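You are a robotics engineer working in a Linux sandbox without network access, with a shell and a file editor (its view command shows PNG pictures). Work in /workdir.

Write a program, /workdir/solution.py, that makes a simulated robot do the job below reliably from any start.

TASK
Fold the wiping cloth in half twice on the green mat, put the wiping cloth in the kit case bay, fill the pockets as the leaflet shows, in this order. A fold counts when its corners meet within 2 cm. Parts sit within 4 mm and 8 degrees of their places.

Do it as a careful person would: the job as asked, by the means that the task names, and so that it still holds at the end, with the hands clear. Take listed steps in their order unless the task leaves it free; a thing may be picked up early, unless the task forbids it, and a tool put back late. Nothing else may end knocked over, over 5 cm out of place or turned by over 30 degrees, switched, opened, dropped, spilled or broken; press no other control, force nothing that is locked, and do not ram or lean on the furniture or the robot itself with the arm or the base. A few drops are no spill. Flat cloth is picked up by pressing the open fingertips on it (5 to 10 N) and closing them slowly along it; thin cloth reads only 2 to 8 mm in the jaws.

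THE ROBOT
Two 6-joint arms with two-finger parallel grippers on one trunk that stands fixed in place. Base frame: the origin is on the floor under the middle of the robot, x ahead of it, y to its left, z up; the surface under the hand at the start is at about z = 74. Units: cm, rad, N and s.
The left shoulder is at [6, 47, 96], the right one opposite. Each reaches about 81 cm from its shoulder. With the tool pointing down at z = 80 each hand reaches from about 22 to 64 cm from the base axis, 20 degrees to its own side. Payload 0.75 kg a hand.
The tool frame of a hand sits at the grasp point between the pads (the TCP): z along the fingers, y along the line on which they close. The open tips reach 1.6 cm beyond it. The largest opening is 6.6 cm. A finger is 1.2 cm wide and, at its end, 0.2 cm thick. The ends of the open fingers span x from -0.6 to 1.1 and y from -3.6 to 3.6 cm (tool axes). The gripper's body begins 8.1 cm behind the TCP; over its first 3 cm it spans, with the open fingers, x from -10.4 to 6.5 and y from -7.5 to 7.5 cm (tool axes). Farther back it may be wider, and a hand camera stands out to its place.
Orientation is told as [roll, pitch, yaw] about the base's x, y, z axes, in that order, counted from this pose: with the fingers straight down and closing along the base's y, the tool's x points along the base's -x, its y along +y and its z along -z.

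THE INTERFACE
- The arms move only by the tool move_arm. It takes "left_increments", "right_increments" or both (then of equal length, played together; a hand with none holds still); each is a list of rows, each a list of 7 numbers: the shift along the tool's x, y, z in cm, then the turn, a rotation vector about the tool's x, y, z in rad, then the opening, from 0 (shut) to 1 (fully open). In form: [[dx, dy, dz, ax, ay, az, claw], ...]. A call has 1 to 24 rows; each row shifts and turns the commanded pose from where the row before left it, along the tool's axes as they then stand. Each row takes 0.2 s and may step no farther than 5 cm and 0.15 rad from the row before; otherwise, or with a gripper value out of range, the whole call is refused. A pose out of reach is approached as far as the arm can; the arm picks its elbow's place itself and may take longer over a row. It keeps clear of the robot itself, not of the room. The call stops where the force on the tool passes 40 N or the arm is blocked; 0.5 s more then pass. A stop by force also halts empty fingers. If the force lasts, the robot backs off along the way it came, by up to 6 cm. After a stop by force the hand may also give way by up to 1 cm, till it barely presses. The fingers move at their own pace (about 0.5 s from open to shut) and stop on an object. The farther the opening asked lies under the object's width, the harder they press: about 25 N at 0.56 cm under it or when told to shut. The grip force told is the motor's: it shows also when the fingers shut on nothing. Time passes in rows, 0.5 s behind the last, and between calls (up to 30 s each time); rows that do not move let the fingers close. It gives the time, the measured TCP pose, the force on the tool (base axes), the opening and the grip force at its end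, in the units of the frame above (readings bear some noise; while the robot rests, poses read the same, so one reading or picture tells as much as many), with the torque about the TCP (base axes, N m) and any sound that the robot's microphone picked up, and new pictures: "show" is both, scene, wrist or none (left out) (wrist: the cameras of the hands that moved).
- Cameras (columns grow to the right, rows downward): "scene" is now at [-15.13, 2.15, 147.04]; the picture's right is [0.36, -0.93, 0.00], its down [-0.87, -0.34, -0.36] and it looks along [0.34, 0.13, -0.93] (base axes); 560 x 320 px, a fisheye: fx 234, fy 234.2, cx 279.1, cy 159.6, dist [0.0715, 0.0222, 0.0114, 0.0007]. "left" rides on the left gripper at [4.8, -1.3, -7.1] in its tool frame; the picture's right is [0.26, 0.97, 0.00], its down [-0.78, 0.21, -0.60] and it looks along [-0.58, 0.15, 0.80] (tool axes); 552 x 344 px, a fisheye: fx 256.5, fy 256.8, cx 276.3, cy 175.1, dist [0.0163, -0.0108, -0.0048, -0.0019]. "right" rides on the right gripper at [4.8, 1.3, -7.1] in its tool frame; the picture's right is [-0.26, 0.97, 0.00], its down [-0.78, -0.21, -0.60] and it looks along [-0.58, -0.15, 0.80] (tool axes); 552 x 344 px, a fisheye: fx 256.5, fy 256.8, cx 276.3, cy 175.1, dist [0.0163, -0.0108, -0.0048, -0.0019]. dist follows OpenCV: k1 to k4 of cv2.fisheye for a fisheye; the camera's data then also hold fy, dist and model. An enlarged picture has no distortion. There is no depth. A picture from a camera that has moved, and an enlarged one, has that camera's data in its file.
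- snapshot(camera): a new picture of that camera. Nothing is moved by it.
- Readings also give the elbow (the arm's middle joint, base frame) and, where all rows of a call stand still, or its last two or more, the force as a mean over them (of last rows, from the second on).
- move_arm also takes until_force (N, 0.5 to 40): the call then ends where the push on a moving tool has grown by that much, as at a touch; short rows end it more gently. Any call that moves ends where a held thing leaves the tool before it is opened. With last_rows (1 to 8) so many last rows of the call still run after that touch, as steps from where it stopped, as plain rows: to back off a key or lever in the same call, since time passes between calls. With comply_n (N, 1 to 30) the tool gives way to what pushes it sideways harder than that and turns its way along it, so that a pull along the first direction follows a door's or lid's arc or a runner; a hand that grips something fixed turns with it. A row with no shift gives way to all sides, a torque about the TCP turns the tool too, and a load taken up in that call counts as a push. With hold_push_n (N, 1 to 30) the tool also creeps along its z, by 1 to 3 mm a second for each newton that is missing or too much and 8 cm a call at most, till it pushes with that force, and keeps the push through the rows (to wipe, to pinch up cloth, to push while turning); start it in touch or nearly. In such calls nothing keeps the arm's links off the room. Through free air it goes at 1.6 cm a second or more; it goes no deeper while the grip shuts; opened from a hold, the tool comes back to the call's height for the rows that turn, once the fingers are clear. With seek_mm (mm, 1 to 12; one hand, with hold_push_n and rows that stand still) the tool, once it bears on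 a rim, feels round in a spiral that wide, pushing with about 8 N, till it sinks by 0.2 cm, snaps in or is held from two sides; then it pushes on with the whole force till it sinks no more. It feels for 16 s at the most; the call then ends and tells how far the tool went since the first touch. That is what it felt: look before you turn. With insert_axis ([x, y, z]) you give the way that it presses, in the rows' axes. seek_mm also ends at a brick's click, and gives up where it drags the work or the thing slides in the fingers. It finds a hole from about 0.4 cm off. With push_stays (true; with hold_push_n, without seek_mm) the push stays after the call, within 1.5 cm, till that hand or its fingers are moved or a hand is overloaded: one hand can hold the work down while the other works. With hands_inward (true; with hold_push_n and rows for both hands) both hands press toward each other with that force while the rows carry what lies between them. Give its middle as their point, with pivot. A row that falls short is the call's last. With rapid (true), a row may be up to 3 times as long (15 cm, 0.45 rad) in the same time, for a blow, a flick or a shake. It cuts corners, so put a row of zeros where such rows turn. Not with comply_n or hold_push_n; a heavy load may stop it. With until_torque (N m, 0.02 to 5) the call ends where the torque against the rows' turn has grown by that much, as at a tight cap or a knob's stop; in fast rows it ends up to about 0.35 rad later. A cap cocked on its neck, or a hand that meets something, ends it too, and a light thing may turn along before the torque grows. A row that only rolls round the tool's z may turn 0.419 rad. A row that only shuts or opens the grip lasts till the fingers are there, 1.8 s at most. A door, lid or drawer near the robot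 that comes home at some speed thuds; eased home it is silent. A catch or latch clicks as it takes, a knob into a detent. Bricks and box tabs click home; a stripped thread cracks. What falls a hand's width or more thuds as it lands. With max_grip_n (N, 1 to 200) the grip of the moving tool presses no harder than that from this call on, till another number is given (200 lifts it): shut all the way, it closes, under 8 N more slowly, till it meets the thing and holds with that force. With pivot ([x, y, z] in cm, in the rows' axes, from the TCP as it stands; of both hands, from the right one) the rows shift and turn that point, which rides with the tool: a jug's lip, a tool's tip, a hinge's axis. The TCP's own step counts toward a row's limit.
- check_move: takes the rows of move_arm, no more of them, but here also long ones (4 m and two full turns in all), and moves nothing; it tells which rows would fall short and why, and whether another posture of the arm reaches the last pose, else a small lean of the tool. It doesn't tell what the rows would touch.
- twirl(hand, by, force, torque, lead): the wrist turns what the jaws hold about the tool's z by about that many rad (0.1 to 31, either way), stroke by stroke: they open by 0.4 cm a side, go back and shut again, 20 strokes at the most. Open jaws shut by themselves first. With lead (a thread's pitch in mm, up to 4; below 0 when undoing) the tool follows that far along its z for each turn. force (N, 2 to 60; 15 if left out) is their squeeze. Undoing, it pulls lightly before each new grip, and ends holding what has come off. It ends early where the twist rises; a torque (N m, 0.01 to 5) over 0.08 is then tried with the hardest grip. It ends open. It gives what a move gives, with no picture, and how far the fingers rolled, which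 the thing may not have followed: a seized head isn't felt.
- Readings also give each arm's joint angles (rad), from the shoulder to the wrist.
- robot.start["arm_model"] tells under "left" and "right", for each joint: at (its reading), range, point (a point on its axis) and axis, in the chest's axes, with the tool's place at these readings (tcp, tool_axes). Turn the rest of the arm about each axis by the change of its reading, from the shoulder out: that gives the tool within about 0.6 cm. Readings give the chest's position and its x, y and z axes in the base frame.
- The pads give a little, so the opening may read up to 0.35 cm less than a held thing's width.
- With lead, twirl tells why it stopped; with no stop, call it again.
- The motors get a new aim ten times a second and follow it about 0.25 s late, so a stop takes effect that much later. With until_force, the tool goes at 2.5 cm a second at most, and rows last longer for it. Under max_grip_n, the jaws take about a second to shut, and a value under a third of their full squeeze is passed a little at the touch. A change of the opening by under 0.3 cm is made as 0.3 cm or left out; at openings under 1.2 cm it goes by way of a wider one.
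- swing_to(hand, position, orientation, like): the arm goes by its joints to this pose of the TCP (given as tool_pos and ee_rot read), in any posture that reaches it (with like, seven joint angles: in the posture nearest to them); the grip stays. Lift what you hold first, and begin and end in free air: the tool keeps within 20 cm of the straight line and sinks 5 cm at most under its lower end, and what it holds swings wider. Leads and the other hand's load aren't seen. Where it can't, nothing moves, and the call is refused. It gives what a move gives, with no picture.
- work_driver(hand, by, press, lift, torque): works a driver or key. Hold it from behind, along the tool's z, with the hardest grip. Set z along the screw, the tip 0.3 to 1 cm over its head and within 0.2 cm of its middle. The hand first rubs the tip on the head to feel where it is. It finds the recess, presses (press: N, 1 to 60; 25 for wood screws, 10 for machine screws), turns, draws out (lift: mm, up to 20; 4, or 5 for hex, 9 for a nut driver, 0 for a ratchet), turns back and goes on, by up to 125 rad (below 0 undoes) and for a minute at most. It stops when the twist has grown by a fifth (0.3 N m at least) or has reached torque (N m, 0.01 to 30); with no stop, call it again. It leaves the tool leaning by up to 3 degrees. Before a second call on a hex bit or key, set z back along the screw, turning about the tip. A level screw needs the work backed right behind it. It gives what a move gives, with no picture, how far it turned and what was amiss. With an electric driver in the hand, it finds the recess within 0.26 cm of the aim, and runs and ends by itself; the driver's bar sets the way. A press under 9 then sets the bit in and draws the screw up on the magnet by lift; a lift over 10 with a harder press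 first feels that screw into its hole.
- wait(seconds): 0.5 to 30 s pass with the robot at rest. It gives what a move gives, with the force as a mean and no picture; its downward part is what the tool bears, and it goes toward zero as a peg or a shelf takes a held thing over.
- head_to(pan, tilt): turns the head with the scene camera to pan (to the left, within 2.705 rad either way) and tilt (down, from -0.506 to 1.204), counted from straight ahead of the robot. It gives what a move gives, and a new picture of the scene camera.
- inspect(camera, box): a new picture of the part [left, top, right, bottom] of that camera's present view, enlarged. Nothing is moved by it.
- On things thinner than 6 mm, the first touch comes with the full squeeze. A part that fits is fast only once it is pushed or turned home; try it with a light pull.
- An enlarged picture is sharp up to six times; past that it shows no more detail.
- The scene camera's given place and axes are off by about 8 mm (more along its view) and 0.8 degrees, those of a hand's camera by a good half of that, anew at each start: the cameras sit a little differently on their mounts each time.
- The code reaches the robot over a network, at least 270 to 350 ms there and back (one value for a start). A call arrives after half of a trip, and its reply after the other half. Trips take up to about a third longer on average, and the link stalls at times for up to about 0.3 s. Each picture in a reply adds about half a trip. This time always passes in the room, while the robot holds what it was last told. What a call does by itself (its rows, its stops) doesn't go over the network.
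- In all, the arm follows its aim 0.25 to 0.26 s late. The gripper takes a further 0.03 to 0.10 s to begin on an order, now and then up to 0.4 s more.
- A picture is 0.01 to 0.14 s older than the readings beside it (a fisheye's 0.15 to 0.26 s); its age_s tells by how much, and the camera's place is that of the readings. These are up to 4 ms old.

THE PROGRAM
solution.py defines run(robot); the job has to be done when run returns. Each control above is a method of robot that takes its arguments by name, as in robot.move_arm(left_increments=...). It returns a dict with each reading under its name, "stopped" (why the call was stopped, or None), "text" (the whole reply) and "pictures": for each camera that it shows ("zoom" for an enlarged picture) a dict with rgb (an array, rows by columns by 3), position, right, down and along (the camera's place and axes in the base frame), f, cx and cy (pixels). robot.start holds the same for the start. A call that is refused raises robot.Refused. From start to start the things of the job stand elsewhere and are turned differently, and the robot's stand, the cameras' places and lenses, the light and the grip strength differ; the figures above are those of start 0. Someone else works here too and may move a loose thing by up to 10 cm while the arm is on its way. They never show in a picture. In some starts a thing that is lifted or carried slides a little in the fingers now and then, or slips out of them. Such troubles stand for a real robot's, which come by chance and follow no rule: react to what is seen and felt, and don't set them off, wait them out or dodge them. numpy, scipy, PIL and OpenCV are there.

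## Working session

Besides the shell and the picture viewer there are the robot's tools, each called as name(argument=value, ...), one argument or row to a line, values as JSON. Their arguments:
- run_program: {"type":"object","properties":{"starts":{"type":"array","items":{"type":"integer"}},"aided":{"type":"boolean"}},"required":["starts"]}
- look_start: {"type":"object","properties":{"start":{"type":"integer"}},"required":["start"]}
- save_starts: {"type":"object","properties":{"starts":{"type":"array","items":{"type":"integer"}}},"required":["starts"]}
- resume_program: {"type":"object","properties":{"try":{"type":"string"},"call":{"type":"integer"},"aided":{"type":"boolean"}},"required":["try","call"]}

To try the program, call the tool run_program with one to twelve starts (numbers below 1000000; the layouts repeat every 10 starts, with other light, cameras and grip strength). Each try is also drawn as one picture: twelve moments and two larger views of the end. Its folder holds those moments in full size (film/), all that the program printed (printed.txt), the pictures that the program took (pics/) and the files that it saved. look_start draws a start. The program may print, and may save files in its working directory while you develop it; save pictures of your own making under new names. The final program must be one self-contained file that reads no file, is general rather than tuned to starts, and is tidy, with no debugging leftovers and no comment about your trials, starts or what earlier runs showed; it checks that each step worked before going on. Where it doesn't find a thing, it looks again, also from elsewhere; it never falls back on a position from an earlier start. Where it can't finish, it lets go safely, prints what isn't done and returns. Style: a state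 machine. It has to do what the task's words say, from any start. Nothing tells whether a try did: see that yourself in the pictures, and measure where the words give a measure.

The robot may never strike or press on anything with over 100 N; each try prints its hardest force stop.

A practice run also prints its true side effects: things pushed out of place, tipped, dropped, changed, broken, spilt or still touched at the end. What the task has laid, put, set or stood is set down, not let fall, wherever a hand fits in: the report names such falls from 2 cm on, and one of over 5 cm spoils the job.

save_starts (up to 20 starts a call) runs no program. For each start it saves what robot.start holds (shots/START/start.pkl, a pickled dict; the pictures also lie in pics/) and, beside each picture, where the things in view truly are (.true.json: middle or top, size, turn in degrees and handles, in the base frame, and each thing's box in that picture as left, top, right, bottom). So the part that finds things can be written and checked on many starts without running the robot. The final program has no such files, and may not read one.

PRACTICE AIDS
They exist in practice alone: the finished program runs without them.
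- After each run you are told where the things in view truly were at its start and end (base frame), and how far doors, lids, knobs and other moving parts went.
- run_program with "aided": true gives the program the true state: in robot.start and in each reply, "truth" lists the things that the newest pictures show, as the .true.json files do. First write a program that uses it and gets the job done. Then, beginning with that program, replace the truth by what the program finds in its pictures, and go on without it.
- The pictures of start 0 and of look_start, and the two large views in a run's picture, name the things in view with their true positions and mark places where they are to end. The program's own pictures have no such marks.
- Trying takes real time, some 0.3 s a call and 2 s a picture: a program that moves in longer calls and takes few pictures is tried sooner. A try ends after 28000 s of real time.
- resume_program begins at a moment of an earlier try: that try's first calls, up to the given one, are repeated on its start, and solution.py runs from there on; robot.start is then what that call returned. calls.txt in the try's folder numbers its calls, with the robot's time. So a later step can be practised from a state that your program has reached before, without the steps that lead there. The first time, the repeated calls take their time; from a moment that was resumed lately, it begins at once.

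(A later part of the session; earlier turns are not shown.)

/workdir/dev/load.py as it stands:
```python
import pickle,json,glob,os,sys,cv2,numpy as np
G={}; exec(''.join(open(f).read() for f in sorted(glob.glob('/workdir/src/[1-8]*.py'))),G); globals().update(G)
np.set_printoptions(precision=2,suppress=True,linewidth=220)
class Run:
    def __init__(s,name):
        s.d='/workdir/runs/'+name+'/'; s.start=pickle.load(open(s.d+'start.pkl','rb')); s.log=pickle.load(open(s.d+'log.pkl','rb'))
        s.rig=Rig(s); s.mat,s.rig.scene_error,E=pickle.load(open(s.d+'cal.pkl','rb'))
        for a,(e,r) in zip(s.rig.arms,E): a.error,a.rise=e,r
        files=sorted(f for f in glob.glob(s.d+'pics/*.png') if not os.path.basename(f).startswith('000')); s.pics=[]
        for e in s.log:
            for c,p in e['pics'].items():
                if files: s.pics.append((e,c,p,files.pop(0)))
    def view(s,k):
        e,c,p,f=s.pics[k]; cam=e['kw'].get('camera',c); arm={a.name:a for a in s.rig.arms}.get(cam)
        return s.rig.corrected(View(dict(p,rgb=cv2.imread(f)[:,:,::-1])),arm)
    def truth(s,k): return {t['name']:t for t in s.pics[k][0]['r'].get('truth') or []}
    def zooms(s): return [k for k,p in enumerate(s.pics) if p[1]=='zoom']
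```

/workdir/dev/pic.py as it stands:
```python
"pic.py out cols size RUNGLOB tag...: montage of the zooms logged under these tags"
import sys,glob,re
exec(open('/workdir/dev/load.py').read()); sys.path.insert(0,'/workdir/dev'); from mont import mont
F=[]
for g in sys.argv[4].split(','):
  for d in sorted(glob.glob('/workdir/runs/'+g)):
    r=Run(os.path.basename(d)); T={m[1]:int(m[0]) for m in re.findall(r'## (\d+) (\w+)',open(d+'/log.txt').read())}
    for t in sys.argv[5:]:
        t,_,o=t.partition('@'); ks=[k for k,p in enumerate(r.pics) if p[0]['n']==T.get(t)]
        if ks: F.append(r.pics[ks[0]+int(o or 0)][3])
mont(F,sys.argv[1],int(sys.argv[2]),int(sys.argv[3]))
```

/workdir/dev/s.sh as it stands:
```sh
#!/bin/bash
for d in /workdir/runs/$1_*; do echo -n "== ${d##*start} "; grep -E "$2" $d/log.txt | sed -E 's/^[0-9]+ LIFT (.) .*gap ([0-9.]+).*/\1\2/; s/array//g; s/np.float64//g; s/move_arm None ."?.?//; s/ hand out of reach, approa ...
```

run_program(
  starts=[1,12,25,33,48,59,66,77,81,92,105,113],
  aided=true,
)

```text
start 1: the program ran to its end; ended at 139 s after 72 calls; force stops 0; side effects: none; picture: runs/028_start1/film.png
truly, at the start (base frame, cm): wiping cloth middle [48.6, -0.1, 74.1], its own corners [[30.6, 15.3, 74.1], [33.2, -16.9, 74.1], [65.5, -14.9, 74.1], [62.9, 17.3, 74.1]], 100% lying open; green mat top [48.5, 0.0, 74.0], turned -90.0 degrees; kit case bay top [41.4, -34.6, 74.4], turned -110.0 degrees; kit case middle [46.9, -36.6, 76.0], turned -110.0 degrees; air duster can middle [58.2, 45.7, 78.8], turned 67.0 degrees; swab tube middle [27.6, 26.1, 78.2], turned 11.0 degrees; solvent bottle middle [38.5, 38.1, 78.2], turned -166.0 degrees; grease stick middle [49.1, 36.4, 77.7], turned -159.0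 degrees; wipes box middle [48.0, 29.0, 76.9], turned 17.0 degrees; ferrule cleaner middle [68.4, 27.1, 78.0], turned -70.0 degrees; eye loupe middle [55.3, 38.1, 76.5], turned -148.0 degrees; dust cap pot middle [63.0, 27.1, 76.5], turned -57.0 degrees
truly, at the end (base frame, cm): wiping cloth middle [34.3, -1.4, 74.6], its own corners [[29.9, -9.3, 76.1], [28.3, -10.0, 74.1], [27.6, -10.1, 74.2], [27.0, -9.0, 74.5]], 27% lying open; green mat top [48.5, 0.0, 74.0], turned -90.0 degrees; kit case bay top [41.4, -34.6, 74.4], turned -110.0 degrees; kit case middle [46.9, -36.6, 76.0], turned -110.0 degrees; air duster can middle [58.2, 45.7, 78.8], turned 67.0 degrees; swab tube middle [27.6, 26.1, 78.2], turned 11.0 degrees; solvent bottle middle [38.5, 38.1, 78.2], turned -166.0 degrees; grease stick middle [49.1, 36.4, 77.7], turned -159.0 degrees; wipes box middle [48.0, 29.0, 76.9], turned 17.0 degrees; ferrule cleaner middle [68.4, 27.1, 78.0], turned -70.0 degrees; eye loupe middle [55.3, 38.1, 76.5], turned -148.0 degrees; dust cap pot middle [63.0, 27.1, 76.5], turned -57.0 degrees; black coax plug middle [42.7, -56.6, 74.7], turned 86.0 degrees; black coax jumper middle [34.1, -59.0, 74.3]; yellow coax plug middle [50.3, -56.6, 74.7], turned -93.0 degrees; black coax plug middle [42.7, -61.4, 74.7], turned 85.0 degrees

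start 12: the program ran to its end; ended at 56 s after 30 calls; force stops 0; side effects: kit cloth is still touched; picture: runs/028_start12/film.png
truly, at the start (base frame, cm): wiping cloth middle [46.5, 2.5, 74.1], its own corners [[28.0, 17.2, 74.1], [31.8, -14.9, 74.1], [63.9, -11.6, 74.1], [60.1, 20.4, 74.1]], 100% lying open; green mat top [48.5, 0.0, 74.0], turned -90.0 degrees; kit case bay top [45.9, -32.7, 74.4], turned -87.0 degrees; kit case middle [51.8, -32.4, 76.0], turned -87.0 degrees; air duster can middle [33.8, 42.9, 78.8], turned 108.0 degrees; swab tube middle [44.9, 26.8, 78.2], turned 20.0 degrees; solvent bottle middle [50.8, 31.5, 78.2], turned 27.0 degrees; grease stick middle [67.6, 42.3, 77.7], turned 81.0 degrees; wipes box middle [47.7, 41.4, 76.9], turned -134.0 degrees; ferrule cleaner middle [68.7, 27.5, 78.0], turned 110.0 degrees; eye loupe middle [54.2, 44.1, 76.5], turned -32.0 degrees; dust cap pot middle [31.1, 31.9, 76.5], turned -146.0 degrees
truly, at the end (base frame, cm): wiping cloth middle [45.9, 1.3, 74.6], its own corners [[28.1, 16.0, 74.1], [33.9, -15.9, 74.1], [59.4, -14.6, 74.1], [60.4, 17.7, 74.1]], 93% lying open; green mat top [48.5, 0.0, 74.0], turned -90.0 degrees; kit case bay top [45.9, -32.7, 74.4], turned -87.0 degrees; kit case middle [51.8, -32.4, 76.0], turned -87.0 degrees; air duster can middle [33.8, 42.9, 78.8], turned 108.0 degrees; swab tube middle [44.9, 26.8, 78.2], turned 20.0 degrees; solvent bottle middle [50.8, 31.5, 78.2], turned 27.0 degrees; wipes box middle [47.7, 41.4, 76.9], turned -134.0 degrees; ferrule cleaner middle [68.7, 27.5, 78.0], turned 110.0 degrees; eye loupe middle [54.2, 44.1, 76.5], turned -32.0 degrees; dust cap pot middle [31.1, 31.9, 76.5], turned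 -146.0 degrees; leaflet middle [81.1, -18.3, 87.3], turned -93.0 degrees

start 25: the program ran to its end; ended at 144 s after 72 calls; force stops 0; side effects: none; picture: runs/028_start25/film.png
truly, at the start (base frame, cm): wiping cloth middle [51.0, 3.8, 74.1], its own corners [[34.1, 20.3, 74.1], [34.7, -12.0, 74.1], [67.0, -12.1, 74.1], [66.5, 20.2, 74.1]], 100% lying open; green mat top [48.5, 0.0, 74.0], turned -90.0 degrees; kit case bay top [45.5, -30.7, 74.4], turned -175.0 degrees; kit case middle [46.0, -36.6, 76.0], turned -175.0 degrees; air duster can middle [63.5, 35.5, 78.8], turned 47.0 degrees; swab tube middle [46.2, 27.2, 78.2], turned -122.0 degrees; solvent bottle middle [68.9, 28.1, 78.2], turned 156.0 degrees; grease stick middle [70.5, 36.6, 77.7], turned -84.0 degrees; wipes box middle [50.7, 36.4, 76.9], turned 174.0 degrees; ferrule cleaner middle [32.8, 40.3, 78.0], turned -67.0 degrees; eye loupe middle [73.7, 21.3, 76.5], turned -116.0 degrees; dust cap pot middle [35.2, 29.7, 76.5], turned 148.0 degrees
truly, at the end (base frame, cm): wiping cloth middle [33.6, -0.1, 74.5], its own corners [[28.8, -8.2, 76.3], [27.0, -7.5, 74.1], [26.2, -8.0, 74.2], [27.5, -8.4, 76.2]], 27% lying open; green mat top [48.5, 0.0, 74.0], turned -90.0 degrees; kit case bay top [45.5, -30.7, 74.4], turned -175.0 degrees; kit case middle [46.0, -36.6, 76.0], turned -175.0 degrees; air duster can middle [63.5, 35.5, 78.8], turned 47.0 degrees; swab tube middle [46.2, 27.2, 78.2], turned -122.0 degrees; solvent bottle middle [68.9, 28.1, 78.2], turned 156.0 degrees; grease stick middle [70.5, 36.6, 77.7], turned -84.0 degrees; wipes box middle [50.7, 36.4, 76.9], turned 174.0 degrees; ferrule cleaner middle [32.8, 40.3, 78.0], turned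 -67.0 degrees; eye loupe middle [73.7, 21.3, 76.5], turned -116.0 degrees; dust cap pot middle [35.2, 29.7, 76.5], turned 148.0 degrees; black coax plug middle [42.7, -56.6, 74.7], turned 86.0 degrees; black coax jumper middle [34.1, -59.0, 74.3]; yellow coax plug middle [50.3, -56.6, 74.7], turned -93.0 degrees; black coax plug middle [42.7, -61.4, 74.7], turned 85.0 degrees

start 33: the program ran to its end; ended at 149 s after 72 calls; force stops 0; side effects: none; picture: runs/028_start33/film.png
truly, at the start (base frame, cm): wiping cloth middle [39.8, 6.1, 74.1], its own corners [[24.3, 23.9, 74.1], [22.4, -8.4, 74.1], [54.5, -10.9, 74.1], [56.5, 21.3, 74.1]], 100% lying open; green mat top [43.5, 5.0, 74.0], turned -90.0 degrees; kit case bay top [40.2, -36.2, 74.4], turned -89.0 degrees; kit case middle [46.1, -36.2, 76.0], turned -89.0 degrees; air duster can middle [51.9, 37.9, 78.8], turned -20.0 degrees; swab tube middle [30.0, 34.2, 78.2], turned 108.0 degrees; solvent bottle middle [65.4, 30.3, 78.2], turned 106.0 degrees; grease stick middle [59.5, 32.1, 77.7], turned -95.0 degrees; wipes box middle [35.9, 50.6, 76.9], turned -119.0 degrees; ferrule cleaner middle [23.8, 36.1, 78.0], turned 35.0 degrees; eye loupe middle [42.4, 40.3, 76.5], turned 45.0 degrees; dust cap pot middle [68.0, 43.3, 76.5], turned 7.0 degrees
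truly, at the end (base frame, cm): wiping cloth middle [32.8, 1.1, 74.5], its own corners [[27.3, -6.9, 76.3], [27.3, -8.1, 74.1], [25.9, -7.8, 74.2], [26.0, -6.4, 74.4]], 27% lying open; green mat top [43.5, 5.0, 74.0], turned -90.0 degrees; kit case bay top [40.2, -36.2, 74.4], turned -89.0 degrees; kit case middle [46.1, -36.2, 76.0], turned -89.0 degrees; air duster can middle [51.9, 37.9, 78.8], turned -20.0 degrees; swab tube middle [30.0, 34.2, 78.2], turned 108.0 degrees; solvent bottle middle [65.4, 30.3, 78.2], turned 106.0 degrees; grease stick middle [59.5, 32.1, 77.7], turned -95.0 degrees; wipes box middle [35.9, 50.6, 76.9], turned -119.0 degrees; ferrule cleaner middle [23.8, 36.1, 78.0], turned 35.0 degrees; eye loupe middle [42.4, 40.3, 76.5], turned 45.0 degrees; dust cap pot middle [68.0, 43.3, 76.5], turned 7.0 degrees; black coax plug middle [37.7, -51.6, 74.7], turned 86.0 degrees; yellow coax plug middle [45.3, -51.6, 74.7], turned -93.0 degrees; black coax jumper middle [29.1, -54.0, 74.3]; black coax plug middle [37.7, -56.4, 74.7], turned 85.0 degrees

start 48: the program ran to its end; ended at 117 s after 59 calls; force stops 0; side effects: kit cloth is still touched; picture: runs/028_start48/film.png
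truly, at the start (base frame, cm): wiping cloth middle [48.6, -0.1, 74.1], its own corners [[30.6, 15.3, 74.1], [33.2, -16.9, 74.1], [65.5, -14.9, 74.1], [62.9, 17.3, 74.1]], 100% lying open; green mat top [48.5, 0.0, 74.0], turned -90.0 degrees; kit case bay top [41.8, -32.9, 74.4], turned -96.0 degrees; kit case middle [47.6, -33.5, 76.0], turned -96.0 degrees; air duster can middle [44.8, 29.6, 78.8], turned 157.0 degrees; swab tube middle [57.2, 37.9, 78.2], turned 38.0 degrees; solvent bottle middle [71.9, 23.8, 78.2], turned -29.0 degrees; grease stick middle [65.0, 27.0, 77.7], turned -102.0 degrees; wipes box middle [45.1, 46.9, 76.9], turned 16.0 degrees; ferrule cleaner middle [29.2, 33.0, 78.0], turned -178.0 degrees; eye loupe middle [36.5, 38.9, 76.5], turned -155.0 degrees; dust cap pot middle [30.0, 27.2, 76.5], turned 41.0 degrees
truly, at the end (base frame, cm): wiping cloth middle [36.7, -1.6, 74.3], its own corners [[49.9, -8.0, 76.0], [22.4, -9.7, 73.6], [21.5, -9.7, 73.7], [50.3, -6.4, 79.0]], 48% lying open; green mat top [48.5, 0.0, 74.0], turned -90.0 degrees; kit case bay top [41.8, -32.9, 74.4], turned -96.0 degrees; kit case middle [47.6, -33.5, 76.0], turned -96.0 degrees; air duster can middle [44.8, 29.6, 78.8], turned 157.0 degrees; swab tube middle [57.2, 37.9, 78.2], turned 38.0 degrees; solvent bottle middle [71.9, 23.8, 78.2], turned -29.0 degrees; grease stick middle [65.0, 27.0, 77.7], turned -102.0 degrees; wipes box middle [45.1, 46.9, 76.9], turned 16.0 degrees; ferrule cleaner middle [29.2, 33.0, 78.0], turned -178.0 degrees; eye loupe middle [36.5, 38.9, 76.5], turned -155.0 degrees; dust cap pot middle [30.0, 27.2, 76.5], turned 41.0 degrees; leaflet middle [80.4, -30.6, 87.3], turned -90.0 degrees

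start 59: the program ran to its end; ended at 51 s after 30 calls; force stops 0; side effects: kit cloth is still touched; picture: runs/028_start59/film.png
truly, at the start (base frame, cm): wiping cloth middle [44.6, -0.9, 74.1], its own corners [[30.2, 17.8, 74.1], [26.3, -14.3, 74.1], [58.3, -18.8, 74.1], [62.2, 13.3, 74.1]], 100% lying open; green mat top [48.5, 0.0, 74.0], turned -90.0 degrees; kit case bay top [42.6, -38.0, 74.4], turned -76.0 degrees; kit case middle [48.4, -36.5, 76.0], turned -76.0 degrees; air duster can middle [40.0, 27.9, 78.8], turned 179.0 degrees; swab tube middle [34.0, 39.7, 78.2], turned -139.0 degrees; solvent bottle middle [31.2, 33.3, 78.2], turned 16.0 degrees; grease stick middle [50.8, 37.9, 77.7], turned -91.0 degrees; wipes box middle [58.6, 46.1, 76.9], turned -178.0 degrees; ferrule cleaner middle [54.2, 30.2, 78.0], turned -49.0 degrees; eye loupe middle [75.5, 21.2, 76.5], turned -29.0 degrees; dust cap pot middle [40.5, 35.8, 76.5], turned -48.0 degrees
truly, at the end (base frame, cm): wiping cloth middle [44.1, 0.3, 74.6], its own corners [[32.0, 18.7, 74.1], [26.6, -13.1, 74.1], [58.6, -16.3, 74.1], [57.6, 16.0, 74.1]], 94% lying open; green mat top [48.5, 0.0, 74.0], turned -90.0 degrees; kit case bay top [42.6, -38.0, 74.4], turned -76.0 degrees; kit case middle [48.4, -36.5, 76.0], turned -76.0 degrees; air duster can middle [40.0, 27.9, 78.8], turned 179.0 degrees; swab tube middle [34.0, 39.7, 78.2], turned -139.0 degrees; solvent bottle middle [31.2, 33.3, 78.2], turned 16.0 degrees; grease stick middle [50.8, 37.9, 77.7], turned -91.0 degrees; wipes box middle [58.6, 46.1, 76.9], turned -178.0 degrees; ferrule cleaner middle [54.2, 30.2, 78.0], turned -49.0 degrees; eye loupe middle [75.5, 21.2, 76.5], turned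 -29.0 degrees; dust cap pot middle [40.5, 35.8, 76.5], turned -48.0 degrees; leaflet middle [80.7, -20.4, 87.3], turned -90.0 degrees

start 66: the program ran to its end; ended at 154 s after 72 calls; force stops 0; side effects: none; picture: runs/028_start66/film.png
truly, at the start (base frame, cm): wiping cloth middle [43.2, 8.7, 74.1], its own corners [[24.7, 23.4, 74.1], [28.5, -8.7, 74.1], [60.6, -5.4, 74.1], [56.8, 26.6, 74.1]], 100% lying open; green mat top [43.5, 5.0, 74.0], turned -90.0 degrees; kit case bay top [38.0, -32.7, 74.4], turned -91.0 degrees; kit case middle [43.9, -32.8, 76.0], turned -91.0 degrees; air duster can middle [29.5, 54.3, 78.8], turned -9.0 degrees; swab tube middle [46.1, 38.1, 78.2], turned -157.0 degrees; solvent bottle middle [63.3, 42.7, 78.2], turned -18.0 degrees; grease stick middle [50.5, 29.3, 77.7], turned -138.0 degrees; wipes box middle [54.1, 36.0, 76.9], turned -44.0 degrees; ferrule cleaner middle [27.6, 43.0, 78.0], turned -79.0 degrees; eye loupe middle [36.3, 33.0, 76.5], turned 168.0 degrees; dust cap pot middle [27.9, 32.9, 76.5], turned 120.0 degrees
truly, at the end (base frame, cm): wiping cloth middle [33.2, 1.0, 74.6], its own corners [[27.9, -6.7, 76.2], [28.2, -7.8, 74.1], [27.1, -7.9, 74.1], [25.4, -6.9, 74.7]], 27% lying open; green mat top [43.5, 5.0, 74.0], turned -90.0 degrees; kit case bay top [38.0, -32.7, 74.4], turned -91.0 degrees; kit case middle [43.9, -32.8, 76.0], turned -91.0 degrees; air duster can middle [29.5, 54.3, 78.8], turned -9.0 degrees; swab tube middle [46.1, 38.1, 78.2], turned -157.0 degrees; solvent bottle middle [63.3, 42.7, 78.2], turned -18.0 degrees; grease stick middle [50.5, 29.3, 77.7], turned -138.0 degrees; wipes box middle [54.1, 36.0, 76.9], turned -44.0 degrees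; ferrule cleaner middle [27.6, 43.0, 78.0], turned -79.0 degrees; eye loupe middle [36.3, 33.0, 76.5], turned 168.0 degrees; dust cap pot middle [27.9, 32.9, 76.5], turned 120.0 degrees; black coax plug middle [37.7, -51.6, 74.7], turned 86.0 degrees; yellow coax plug middle [45.3, -51.6, 74.7], turned -93.0 degrees; black coax jumper middle [29.1, -54.0, 74.3]; black coax plug middle [37.7, -56.4, 74.7], turned 85.0 degrees

start 77: the program ran to its end; ended at 54 s after 30 calls; force stops 0; side effects: kit cloth is still touched; picture: runs/028_start77/film.png
truly, at the start (base frame, cm): wiping cloth middle [43.6, 4.9, 74.1], its own corners [[25.6, 20.3, 74.1], [28.3, -11.9, 74.1], [60.5, -9.9, 74.1], [57.9, 22.3, 74.1]], 100% lying open; green mat top [43.5, 5.0, 74.0], turned -90.0 degrees; kit case bay top [32.6, -28.9, 74.4], turned -83.0 degrees; kit case middle [38.4, -28.1, 76.0], turned -83.0 degrees; air duster can middle [67.7, 31.7, 78.8], turned 178.0 degrees; swab tube middle [55.0, 39.2, 78.2], turned 94.0 degrees; solvent bottle middle [62.0, 41.6, 78.2], turned -97.0 degrees; grease stick middle [45.6, 43.5, 77.7], turned -135.0 degrees; wipes box middle [23.9, 32.2, 76.9], turned 119.0 degrees; ferrule cleaner middle [22.7, 38.9, 78.0], turned 66.0 degrees; eye loupe middle [36.2, 40.8, 76.5], turned 111.0 degrees; dust cap pot middle [40.4, 29.4, 76.5], turned 153.0 degrees; leaflet middle [71.1, -24.4, 87.3], turned -90.0 degrees
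truly, at the end (base frame, cm): wiping cloth middle [43.0, 3.5, 74.7], its own corners [[26.0, 18.9, 74.1], [30.6, -13.2, 74.1], [55.1, -13.3, 74.1], [58.3, 18.9, 74.1]], 92% lying open; green mat top [43.5, 5.0, 74.0], turned -90.0 degrees; kit case bay top [32.6, -28.9, 74.4], turned -83.0 degrees; kit case middle [38.4, -28.1, 76.0], turned -83.0 degrees; air duster can middle [67.7, 31.7, 78.8], turned 178.0 degrees; swab tube middle [55.0, 39.2, 78.2], turned 94.0 degrees; solvent bottle middle [62.0, 41.6, 78.2], turned -97.0 degrees; grease stick middle [45.6, 43.5, 77.7], turned -135.0 degrees; wipes box middle [23.9, 32.2, 76.9], turned 119.0 degrees; ferrule cleaner middle [22.7, 38.9, 78.0], turned 66.0 degrees; eye loupe middle [36.2, 40.8, 76.5], turned 111.0 degrees; dust cap pot middle [40.4, 29.4, 76.5], turned 153.0 degrees; leaflet middle [71.1, -24.4, 87.3], turned -90.0 degrees

start 81: the program ran to its end; ended at 140 s after 72 calls; force stops 0; side effects: none; picture: runs/028_start81/film.png
truly, at the start (base frame, cm): wiping cloth middle [48.6, -0.1, 74.1], its own corners [[30.6, 15.3, 74.1], [33.2, -16.9, 74.1], [65.5, -14.9, 74.1], [62.9, 17.3, 74.1]], 100% lying open; green mat top [48.5, 0.0, 74.0], turned -90.0 degrees; kit case bay top [41.4, -34.6, 74.4], turned -110.0 degrees; kit case middle [46.9, -36.6, 76.0], turned -110.0 degrees; air duster can middle [58.2, 45.7, 78.8], turned 67.0 degrees; swab tube middle [27.6, 26.1, 78.2], turned 11.0 degrees; solvent bottle middle [38.5, 38.1, 78.2], turned -166.0 degrees; grease stick middle [49.1, 36.4, 77.7], turned -159.0 degrees; wipes box middle [48.0, 29.0, 76.9], turned 17.0 degrees; ferrule cleaner middle [68.4, 27.1, 78.0], turned -70.0 degrees; eye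 loupe middle [55.3, 38.1, 76.5], turned -148.0 degrees; dust cap pot middle [63.0, 27.1, 76.5], turned -57.0 degrees
truly, at the end (base frame, cm): wiping cloth middle [32.7, 0.7, 74.8], its own corners [[28.3, -7.1, 75.6], [27.3, -7.8, 74.1], [26.8, -7.9, 74.2], [25.6, -7.7, 74.7]], 26% lying open; green mat top [48.5, 0.0, 74.0], turned -90.0 degrees; kit case bay top [41.4, -34.6, 74.4], turned -110.0 degrees; kit case middle [46.9, -36.6, 76.0], turned -110.0 degrees; swab tube middle [27.6, 26.1, 78.2], turned 11.0 degrees; solvent bottle middle [38.5, 38.1, 78.2], turned -166.0 degrees; grease stick middle [49.1, 36.4, 77.7], turned -159.0 degrees; wipes box middle [48.0, 29.0, 76.9], turned 17.0 degrees; ferrule cleaner middle [68.4, 27.1, 78.0], turned -70.0 degrees; eye loupe middle [55.3, 38.1, 76.5], turned -148.0 degrees; dust cap pot middle [63.0, 27.1, 76.5], turned -57.0 degrees; black coax plug middle [42.7, -56.6, 74.7], turned 86.0 degrees; black coax jumper middle [34.1, -59.0, 74.3]; yellow coax plug middle [50.3, -56.6, 74.7], turned -93.0 degrees; black coax plug middle [42.7, -61.4, 74.7], turned 85.0 degrees; yellow coax plug middle [50.3, -61.4, 74.7], turned -91.0 degrees

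start 92: the program ran to its end; ended at 55 s after 30 calls; force stops 0; side effects: kit cloth is still touched; picture: runs/028_start92/film.png
truly, at the start (base frame, cm): wiping cloth middle [46.5, 2.5, 74.1], its own corners [[28.0, 17.2, 74.1], [31.8, -14.9, 74.1], [63.9, -11.7, 74.1], [60.1, 20.4, 74.1]], 100% lying open; green mat top [48.5, 0.0, 74.0], turned -90.0 degrees; kit case bay top [45.9, -32.8, 74.4], turned -87.0 degrees; kit case middle [51.8, -32.4, 76.0], turned -87.0 degrees; air duster can middle [33.8, 42.9, 78.8], turned 108.0 degrees; swab tube middle [44.9, 26.8, 78.2], turned 20.0 degrees; solvent bottle middle [50.8, 31.5, 78.2], turned 27.0 degrees; grease stick middle [67.7, 42.3, 77.7], turned 81.0 degrees; wipes box middle [47.7, 41.3, 76.9], turned -134.0 degrees; ferrule cleaner middle [68.7, 27.5, 78.0], turned 110.0 degrees; eye loupe middle [54.2, 44.1, 76.5], turned -32.0 degrees; dust cap pot middle [31.2, 31.9, 76.5], turned -146.0 degrees
truly, at the end (base frame, cm): wiping cloth middle [46.0, 1.4, 74.6], its own corners [[28.2, 16.1, 74.1], [33.8, -15.8, 74.1], [59.8, -14.4, 74.1], [60.5, 17.8, 74.1]], 92% lying open; green mat top [48.5, 0.0, 74.0], turned -90.0 degrees; kit case bay top [45.9, -32.8, 74.4], turned -87.0 degrees; kit case middle [51.8, -32.4, 76.0], turned -87.0 degrees; air duster can middle [33.8, 42.9, 78.8], turned 108.0 degrees; swab tube middle [44.9, 26.8, 78.2], turned 20.0 degrees; solvent bottle middle [50.8, 31.5, 78.2], turned 27.0 degrees; wipes box middle [47.7, 41.3, 76.9], turned -134.0 degrees; ferrule cleaner middle [68.7, 27.5, 78.0], turned 110.0 degrees; eye loupe middle [54.2, 44.1, 76.5], turned -32.0 degrees; dust cap pot middle [31.2, 31.9, 76.5], turned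 -146.0 degrees; leaflet middle [81.1, -18.3, 87.3], turned -93.0 degrees

start 105: the program ran to its end; ended at 149 s after 72 calls; force stops 0; side effects: none; picture: runs/028_start105/film.png
truly, at the start (base frame, cm): wiping cloth middle [51.0, 3.8, 74.1], its own corners [[34.1, 20.3, 74.1], [34.7, -12.0, 74.1], [67.0, -12.1, 74.1], [66.5, 20.2, 74.1]], 100% lying open; green mat top [48.5, 0.0, 74.0], turned -90.0 degrees; kit case bay top [45.5, -30.7, 74.4], turned -175.0 degrees; kit case middle [46.0, -36.6, 76.0], turned -175.0 degrees; air duster can middle [63.5, 35.5, 78.8], turned 47.0 degrees; swab tube middle [46.2, 27.2, 78.2], turned -122.0 degrees; solvent bottle middle [68.9, 28.1, 78.2], turned 156.0 degrees; grease stick middle [70.5, 36.6, 77.7], turned -84.0 degrees; wipes box middle [50.7, 36.4, 76.9], turned 174.0 degrees; ferrule cleaner middle [32.8, 40.3, 78.0], turned -67.0 degrees; eye loupe middle [73.7, 21.3, 76.5], turned -116.0 degrees; dust cap pot middle [35.2, 29.7, 76.5], turned 148.0 degrees
truly, at the end (base frame, cm): wiping cloth middle [32.4, 0.6, 74.6], its own corners [[23.9, -5.6, 75.4], [25.5, -6.7, 74.1], [25.1, -6.9, 74.2], [23.5, -6.7, 74.4]], 27% lying open; green mat top [48.5, 0.0, 74.0], turned -90.0 degrees; kit case bay top [45.5, -30.7, 74.4], turned -175.0 degrees; kit case middle [46.0, -36.6, 76.0], turned -175.0 degrees; air duster can middle [63.5, 35.5, 78.8], turned 47.0 degrees; swab tube middle [46.2, 27.2, 78.2], turned -122.0 degrees; solvent bottle middle [68.9, 28.1, 78.2], turned 156.0 degrees; grease stick middle [70.5, 36.6, 77.7], turned -84.0 degrees; wipes box middle [50.7, 36.4, 76.9], turned 174.0 degrees; ferrule cleaner middle [32.8, 40.3, 78.0], turned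 -67.0 degrees; eye loupe middle [73.7, 21.3, 76.5], turned -116.0 degrees; dust cap pot middle [35.2, 29.7, 76.5], turned 148.0 degrees; black coax plug middle [42.7, -56.6, 74.7], turned 86.0 degrees; black coax jumper middle [34.1, -59.0, 74.3]; yellow coax plug middle [50.3, -56.6, 74.7], turned -93.0 degrees; black coax plug middle [42.7, -61.4, 74.7], turned 85.0 degrees

start 113: the program ran to its end; ended at 54 s after 30 calls; force stops 0; side effects: kit cloth is still touched; picture: runs/028_start113/film.png
truly, at the start (base frame, cm): wiping cloth middle [39.8, 6.1, 74.1], its own corners [[24.3, 23.9, 74.1], [22.4, -8.4, 74.1], [54.5, -10.9, 74.1], [56.5, 21.3, 74.1]], 100% lying open; green mat top [43.5, 5.0, 74.0], turned -90.0 degrees; kit case bay top [40.2, -36.2, 74.4], turned -89.0 degrees; kit case middle [46.1, -36.2, 76.0], turned -89.0 degrees; air duster can middle [51.9, 37.9, 78.8], turned -20.0 degrees; swab tube middle [30.0, 34.2, 78.2], turned 108.0 degrees; solvent bottle middle [65.4, 30.3, 78.2], turned 106.0 degrees; grease stick middle [59.5, 32.1, 77.7], turned -95.0 degrees; wipes box middle [35.9, 50.6, 76.9], turned -119.0 degrees; ferrule cleaner middle [23.8, 36.1, 78.0], turned 35.0 degrees; eye loupe middle [42.4, 40.3, 76.5], turned 45.0 degrees; dust cap pot middle [68.0, 43.3, 76.5], turned 7.0 degrees
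truly, at the end (base frame, cm): wiping cloth middle [39.1, 4.8, 74.6], its own corners [[24.3, 22.5, 74.1], [23.9, -9.9, 74.1], [49.8, -13.1, 74.1], [56.4, 18.4, 74.1]], 94% lying open; green mat top [43.5, 5.0, 74.0], turned -90.0 degrees; kit case bay top [40.2, -36.2, 74.4], turned -89.0 degrees; kit case middle [46.1, -36.2, 76.0], turned -89.0 degrees; air duster can middle [51.9, 37.9, 78.8], turned -20.0 degrees; swab tube middle [30.0, 34.2, 78.2], turned 108.0 degrees; solvent bottle middle [65.4, 30.3, 78.2], turned 106.0 degrees; grease stick middle [59.5, 32.1, 77.7], turned -95.0 degrees; wipes box middle [35.9, 50.6, 76.9], turned -119.0 degrees; ferrule cleaner middle [23.8, 36.1, 78.0], turned 35.0 degrees; eye loupe middle [42.4, 40.3, 76.5], turned 45.0 degrees; dust cap pot middle [68.0, 43.3, 76.5], turned 7.0 degrees; leaflet middle [75.2, -14.9, 87.3], turned -94.0 degrees
```

```bash
cd /workdir; dev/s.sh 028 'VAR|MISS|depth|shift|tip|!!|Error|Trouble' 140; python3 dev/pic.py view/a.png 6 330 '028_*' fold2
```

```text
== 1 VAR {'facing': 1, 'side': 0.55, 'lead': 0.1}|MISS1 [ 0.1 -0.9] [ 0.2 -0.5]|MISS1 [-1. -0.1] [-0.5 -0.1] seen [54.5 -7.3] [24.65 -8.65] 0.04|depth [(3.6), (3.2)]|shift [-2.4 -1.6 0. ] yaw 0.11|tip [ 4. 2.97 76.04]|MISS2 [[1.9, 0.8, 2.1], [0.3, 0.1, 0.1], [-0.4, -0.0, 0.2], [-1.0, 1.1, 0.5]] pairs [3.3 0.7 2.7 1.3] diag [3.1 1.7] xy 2.9|
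== 105 VAR {'facing': 1, 'side': 0.55, 'lead': 0.1, 'op2': 4.2, 'hem': 3.2}|MISS1 [ 0.2 -0.3] [0.5 0. ]|MISS1 [-0.4 -0.3] [-1.5 1. ] seen [53.6 -7.9] [22.85 -7.3 ] -0.04|depth [(2.5), (2.5)]|shift [-3.9 0.65 0. ] yaw 0.0|tip [ 3.14 2.06 75.64]|MISS2 [[-1.4, 1.2, 1.4], [0.2, 0.1, 0.1], [-0.2, -0.1, 0.2], [-1.8, 0.1, 0.4]] pairs [1.5 0.5 2.3 1.6] diag [2.1 2. ] xy 2.0|
== 113 VAR {'facing': 1, 'side': 0.55, 'lead': 0.1, 'op2': 4.2, 'hem': 3.2, 'inset1': 5}|
== 12 VAR {'facing': 1, 'side': 0.55, 'lead': 0.1, 'inset1': 5}|
== 25 VAR {'facing': 1, 'side': 0.55, 'lead': 0.1, 'spine': 4}|MISS1 [ 0.2 -0.4] [ 1. -0.4]|MISS1 [-0.5 -0.1] [-0.8 -0.6] seen [54.2 -7. ] [23.75 -7.3 ] 0.01|depth [(3.5), (3.1)]|shift [-3. -1.15 0. ] yaw 0.04|tip [ 4.01 2.24 75.82]|MISS2 [[2.2, -0.4, 2.3], [0.4, 0.2, 0.1], [-0.4, -0.2, 0.2], [0.9, -0.7, 2.2]] pairs [1.3 0.9 2.9 2.4] diag [3.3 2.3] xy 2.6|
== 33 VAR {'facing': 1, 'side': 0.55, 'lead': -0.15}|MISS1 [ 0.3 -1.2] [-0.2 -1. ]|MISS1 [-1.3 -0.4] [-1.8 0.6] seen [53.45 -8.05] [23.3 -6.4] -0.05|depth [(3.4), (3.5)]|shift [-4.2 1.1 0. ] yaw 0.0|tip [ 4.16 2.12 75.75]|MISS2 [[0.7, 1.0, 2.3], [0.7, -0.2, 0.1], [-0.7, 0.1, 0.2], [-0.6, 1.5, 0.4]] pairs [2.4 1.4 2.5 1.4] diag [2.7 2.2] xy 2.1|
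== 48 VAR {'facing': 1, 'side': 0.55, 'lead': 0.1, 'spine': 0.6}|MISS1 [ 0.1 -0.9] [ 0.2 -0.6]|MISS1 [-1. -0.3] [-1.1 0.1] seen [54.35 -7.6 ] [23.75 -8.5 ] 0.03|depth [(3.3), (2.5)]| !! 58 move_arm stopped in row 5 (left hand): the held thing left the tool; the commanded pose is now the measured one []|
== 59 VAR {'facing': 1, 'side': 0.55, 'lead': 0.1, 'inset1': 5, 'spine': 4}|
== 66 VAR {'facing': -1, 'side': 0.2, 'lead': 0.1}|MISS1 [ 0.4 -0.8] [ 0.5 -0.5]|MISS1 [-0.9 -0.4] [-1.6 0.5] seen [53.9 -7.3] [21.8 -6.4] 0.0|depth [(3.4), (3.7)]|shift [-2.85 -0.25 0. ] yaw 0.12|tip [ 3.99 2.8 76.37]|MISS2 [[0.2, 1.1, 2.2], [0.6, 0.0, 0.1], [-0.5, -0.1, 0.1], [-2.2, 0.9, 0.7]] pairs [2.9 1.1 2.4 2.1] diag [2.5 3. ] xy 2.9|
== 77 VAR {'facing': -1, 'side': 0.2, 'lead': 0.1, 'inset1': 5}|
== 81 VAR {'facing': -1, 'side': 0.3, 'lead': 0.1, 'spine': 4}|MISS1 [ 0.2 -0.6] [ 0.2 -0.6]|MISS1 [-1. -0.4] [-0.6 -0.2] seen [54.35 -6.85] [24.35 -7.6 ] 0.01|depth [(3.4), (3.5)]|shift [-2.85 -0.55 0. ] yaw 0.1|tip [ 4.04 2.54 76.22]|MISS2 [[1.2, 0.8, 1.6], [0.2, 0.0, 0.1], [-0.2, -0.1, 0.2], [-1.4, 0.1, 0.7]] pairs [2.9 0.5 1.9 1.3] diag [2.2 1.8] xy 2.8|
== 92 VAR {'facing': -1, 'side': 0.2, 'lead': 0.1, 'inset1': 5, 'spine': 0.6}|
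```

View /workdir/view/a.png

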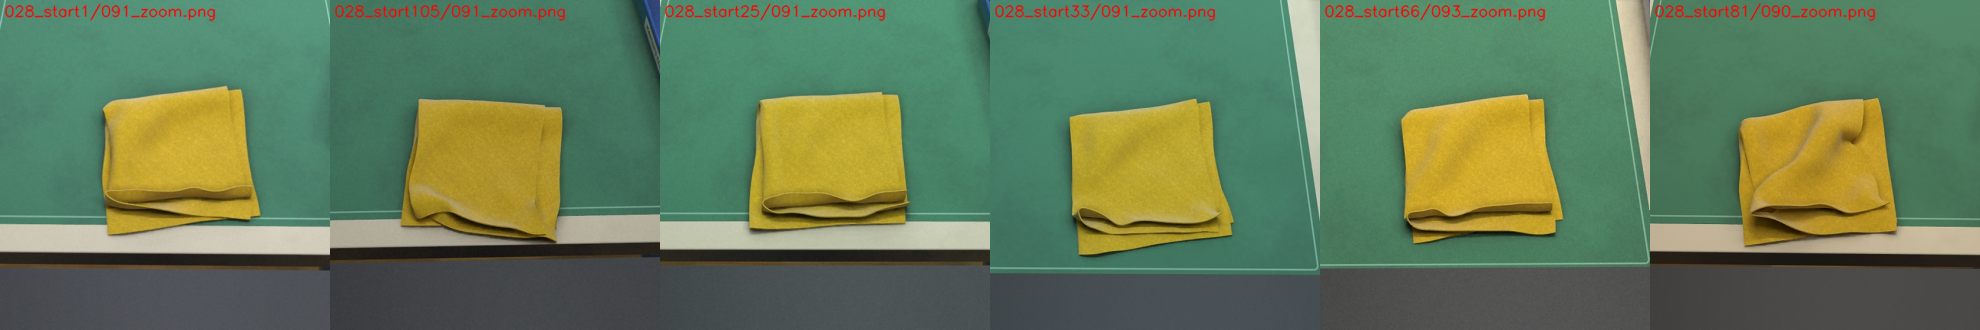

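```bash
cd /workdir; for n in 105 1 81 48; do echo == $n; grep -E 'LIFT|lift2|top2|up2|laid2|fold2|turned|tip' runs/028_start$n/log.txt | tail -9| cut -c1-125; done; grep LIFT runs/028_start{12,59,77}/log.txt | cut -c1-150; python3 dev/pic.py view/a.png 5 400 '028_start105,028_start81' lift2 top2 up2 laid2 fold2
```

```text
== 105
## 49 turned [[53.7, -7.7, 74.1], [22.5, -7.5, 74.1], [21.0, -6.5, 74.1], [53.3, -8.0, 74.1]] 0.51 75.9 pairs [ 0.5  1.8 31.2
58 LIFT r [50.24 -6.73 78.15] tilt [-4.8 29.3] F [ 5.   4.4 -3.2] Tx 0.11 gap 0.34 5.7
58 LIFT l [50.2   4.54 77.93] tilt [ -7.  -28.9] F [ 6.7 -4.6 -2.8] Tx 0.02 gap 0.23 28.1
## 59 lift2 [[49.6, -7.8, 76.1], [21.9, -6.9, 73.7], [21.5, -7.1, 73.7], [49.8, -7.7, 77.4]] 0.48 78.3 pairs [ 1.3  0.4 27.8 
## 61 top2 [[48.6, -7.0, 85.9], [25.6, -6.8, 74.1], [25.2, -7.0, 74.2], [48.6, -6.9, 87.2]] 0.39 88.5 pairs [ 1.3  0.5 25.9 2
## 63 up2 [[41.3, -7.0, 83.8], [25.6, -6.8, 74.1], [25.2, -7.0, 74.2], [41.2, -7.0, 85.1]] 0.31 85.5 pairs [ 1.3  0.5 18.5 19
## 67 laid2 [[28.4, -6.5, 75.2], [25.6, -7.0, 74.1], [25.2, -7.2, 74.3], [28.3, -6.3, 76.5]] 0.25 77.3 pairs [1.3 0.5 3.  3.9
tip [ 3.14  2.06 75.64]
## 72 fold2 [[23.9, -5.6, 75.4], [25.5, -6.7, 74.1], [25.1, -6.9, 74.2], [23.5, -6.7, 74.4]] 0.27 76.7 pairs [1.5 0.5 2.3 1.6
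== 1
## 49 turned [[55.0, -7.6, 74.1], [25.5, -9.1, 74.1], [25.0, -9.2, 74.2], [54.0, -7.7, 74.3]] 0.5 77.0 pairs [ 1.   0.5 29.5 
58 LIFT r [49.85 -6.11 77.81] tilt [-7.8 29.1] F [ 7.3  5.1 -2.6] Tx 0.10 gap 0.3 32.4
58 LIFT l [48.65  6.64 77.87] tilt [ -4.6 -29.5] F [ 6.5 -4.7 -2.6] Tx -0.05 gap 0.44 32.9
## 59 lift2 [[49.7, -7.5, 75.9], [23.6, -8.6, 74.1], [23.0, -8.7, 74.2], [49.8, -6.7, 79.1]] 0.45 79.1 pairs [ 3.3  0.6 26.2 
## 61 top2 [[48.9, -7.6, 85.2], [28.0, -9.5, 74.1], [27.3, -9.7, 74.2], [48.6, -6.8, 88.3]] 0.39 88.3 pairs [ 3.2  0.7 23.7 2
## 63 up2 [[41.7, -7.6, 82.8], [28.0, -9.5, 74.1], [27.3, -9.7, 74.2], [41.2, -6.8, 85.9]] 0.32 85.9 pairs [ 3.2  0.7 16.3 18
## 67 laid2 [[31.5, -8.4, 75.5], [28.3, -9.9, 74.1], [27.6, -10.1, 74.2], [30.8, -7.8, 78.5]] 0.26 78.5 pairs [3.1 0.7 3.8 5.
tip [ 4.    2.97 76.04]
## 72 fold2 [[29.9, -9.3, 76.1], [28.3, -10.0, 74.1], [27.6, -10.1, 74.2], [27.0, -9.0, 74.5]] 0.27 77.0 pairs [3.3 0.7 2.7 1
== 81
## 49 turned [[54.7, -7.0, 74.1], [25.1, -7.9, 74.1], [24.5, -8.1, 74.2], [53.7, -7.4, 74.2]] 0.5 77.1 pairs [ 1.1  0.6 29.6 
58 LIFT r [49.86 -5.54 77.59] tilt [-7.1 22.7] F [ 8.6  7.5 -3.2] Tx -0.17 gap 0.7 19.2
58 LIFT l [48.73  5.01 77.5 ] tilt [ -6.7 -17.9] F [ 5.7 -4.8 -2.2] Tx 0.10 gap 0.47 32.0
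## 59 lift2 [[53.0, -4.9, 74.1], [22.8, -8.2, 74.0], [22.2, -8.3, 74.1], [50.3, -6.2, 77.7]] 0.47 78.1 pairs [ 4.7  0.6 30.4 
## 61 top2 [[55.1, -2.5, 82.7], [27.3, -7.5, 74.1], [26.7, -7.5, 74.3], [49.3, -5.8, 87.4]] 0.39 87.8 pairs [ 8.2  0.6 29.5 2
## 63 up2 [[47.1, -3.9, 80.9], [27.3, -7.5, 74.1], [26.7, -7.5, 74.3], [42.0, -5.7, 85.1]] 0.3 85.7 pairs [ 6.8  0.6 21.2 18.
## 67 laid2 [[35.6, -3.3, 77.6], [27.3, -7.7, 74.1], [26.7, -7.8, 74.2], [31.0, -5.7, 77.9]] 0.25 78.1 pairs [ 5.2  0.6 10.  
tip [ 4.04  2.54 76.22]
## 72 fold2 [[28.3, -7.1, 75.6], [27.3, -7.8, 74.1], [26.8, -7.9, 74.2], [25.6, -7.7, 74.7]] 0.26 78.5 pairs [2.9 0.5 1.9 1.3
== 48
30 LIFT l [46.31 14.77 79.74] tilt [-2.4  1.1] F [-1.1 -3.3 -3.3] Tx -0.10 gap 0.31 3.7
30 LIFT r [ 48.86 -13.11  79.73] tilt [-1.7 -0.7] F [ 5.4  8.7 -2.7] Tx 0.17 gap 0.27 4.0
## 49 turned [[54.6, -8.0, 74.1], [24.2, -9.3, 74.1], [23.1, -9.2, 74.9], [53.6, -8.3, 74.2]] 0.51 75.9 pairs [ 1.   1.4 30.4
58 LIFT r [50.36 -5.88 77.86] tilt [-7.2 29. ] F [-6.  -3.9 -0.1] Tx 0.17 gap 0.34 6.0
58 LIFT l [49.    7.89 77.72] tilt [ -5.2 -29.3] F [-3.   3.2  0.2] Tx -0.14 gap 0.0 20.6
## 59 lift2 [[49.9, -8.0, 76.0], [22.4, -9.7, 73.6], [21.5, -9.7, 73.7], [50.3, -6.4, 79.0]] 0.48 79.0 pairs [ 3.4  0.9 27.7 
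runs/028_start12/log.txt:30 LIFT l [43.65 14.55 79.81] tilt [-2.3  2.4] F [-2.6 16.1 -1.8] Tx -0.04 gap 0.0 18.2
runs/028_start12/log.txt:30 LIFT r [46.46 -8.88 79.43] tilt [-2.6 -2.3] F [  2.3 -15.   -4.4] Tx -0.01 gap 0.23 22.8
runs/028_start59/log.txt:30 LIFT l [45.67 11.11 79.65] tilt [-2.1  2. ] F [ 3.5 14.  -4.8] Tx 0.16 gap 0.24 4.7
runs/028_start59/log.txt:30 LIFT r [ 42.61 -12.1   79.99] tilt [-2.  -2.4] F [ -4.4 -13.5  -2.7] Tx 0.37 gap 0.0 21.3
runs/028_start77/log.txt:30 LIFT l [41.4  17.36 80.45] tilt [-2.3  2.2] F [ 0.  22.2 -0.5] Tx 0.27 gap 0.0 21.5
runs/028_start77/log.txt:30 LIFT r [43.23 -6.18 79.72] tilt [-1.9 -2. ] F [ -0.5 -19.9  -4. ] Tx 0.38 gap 0.25 5.3
```

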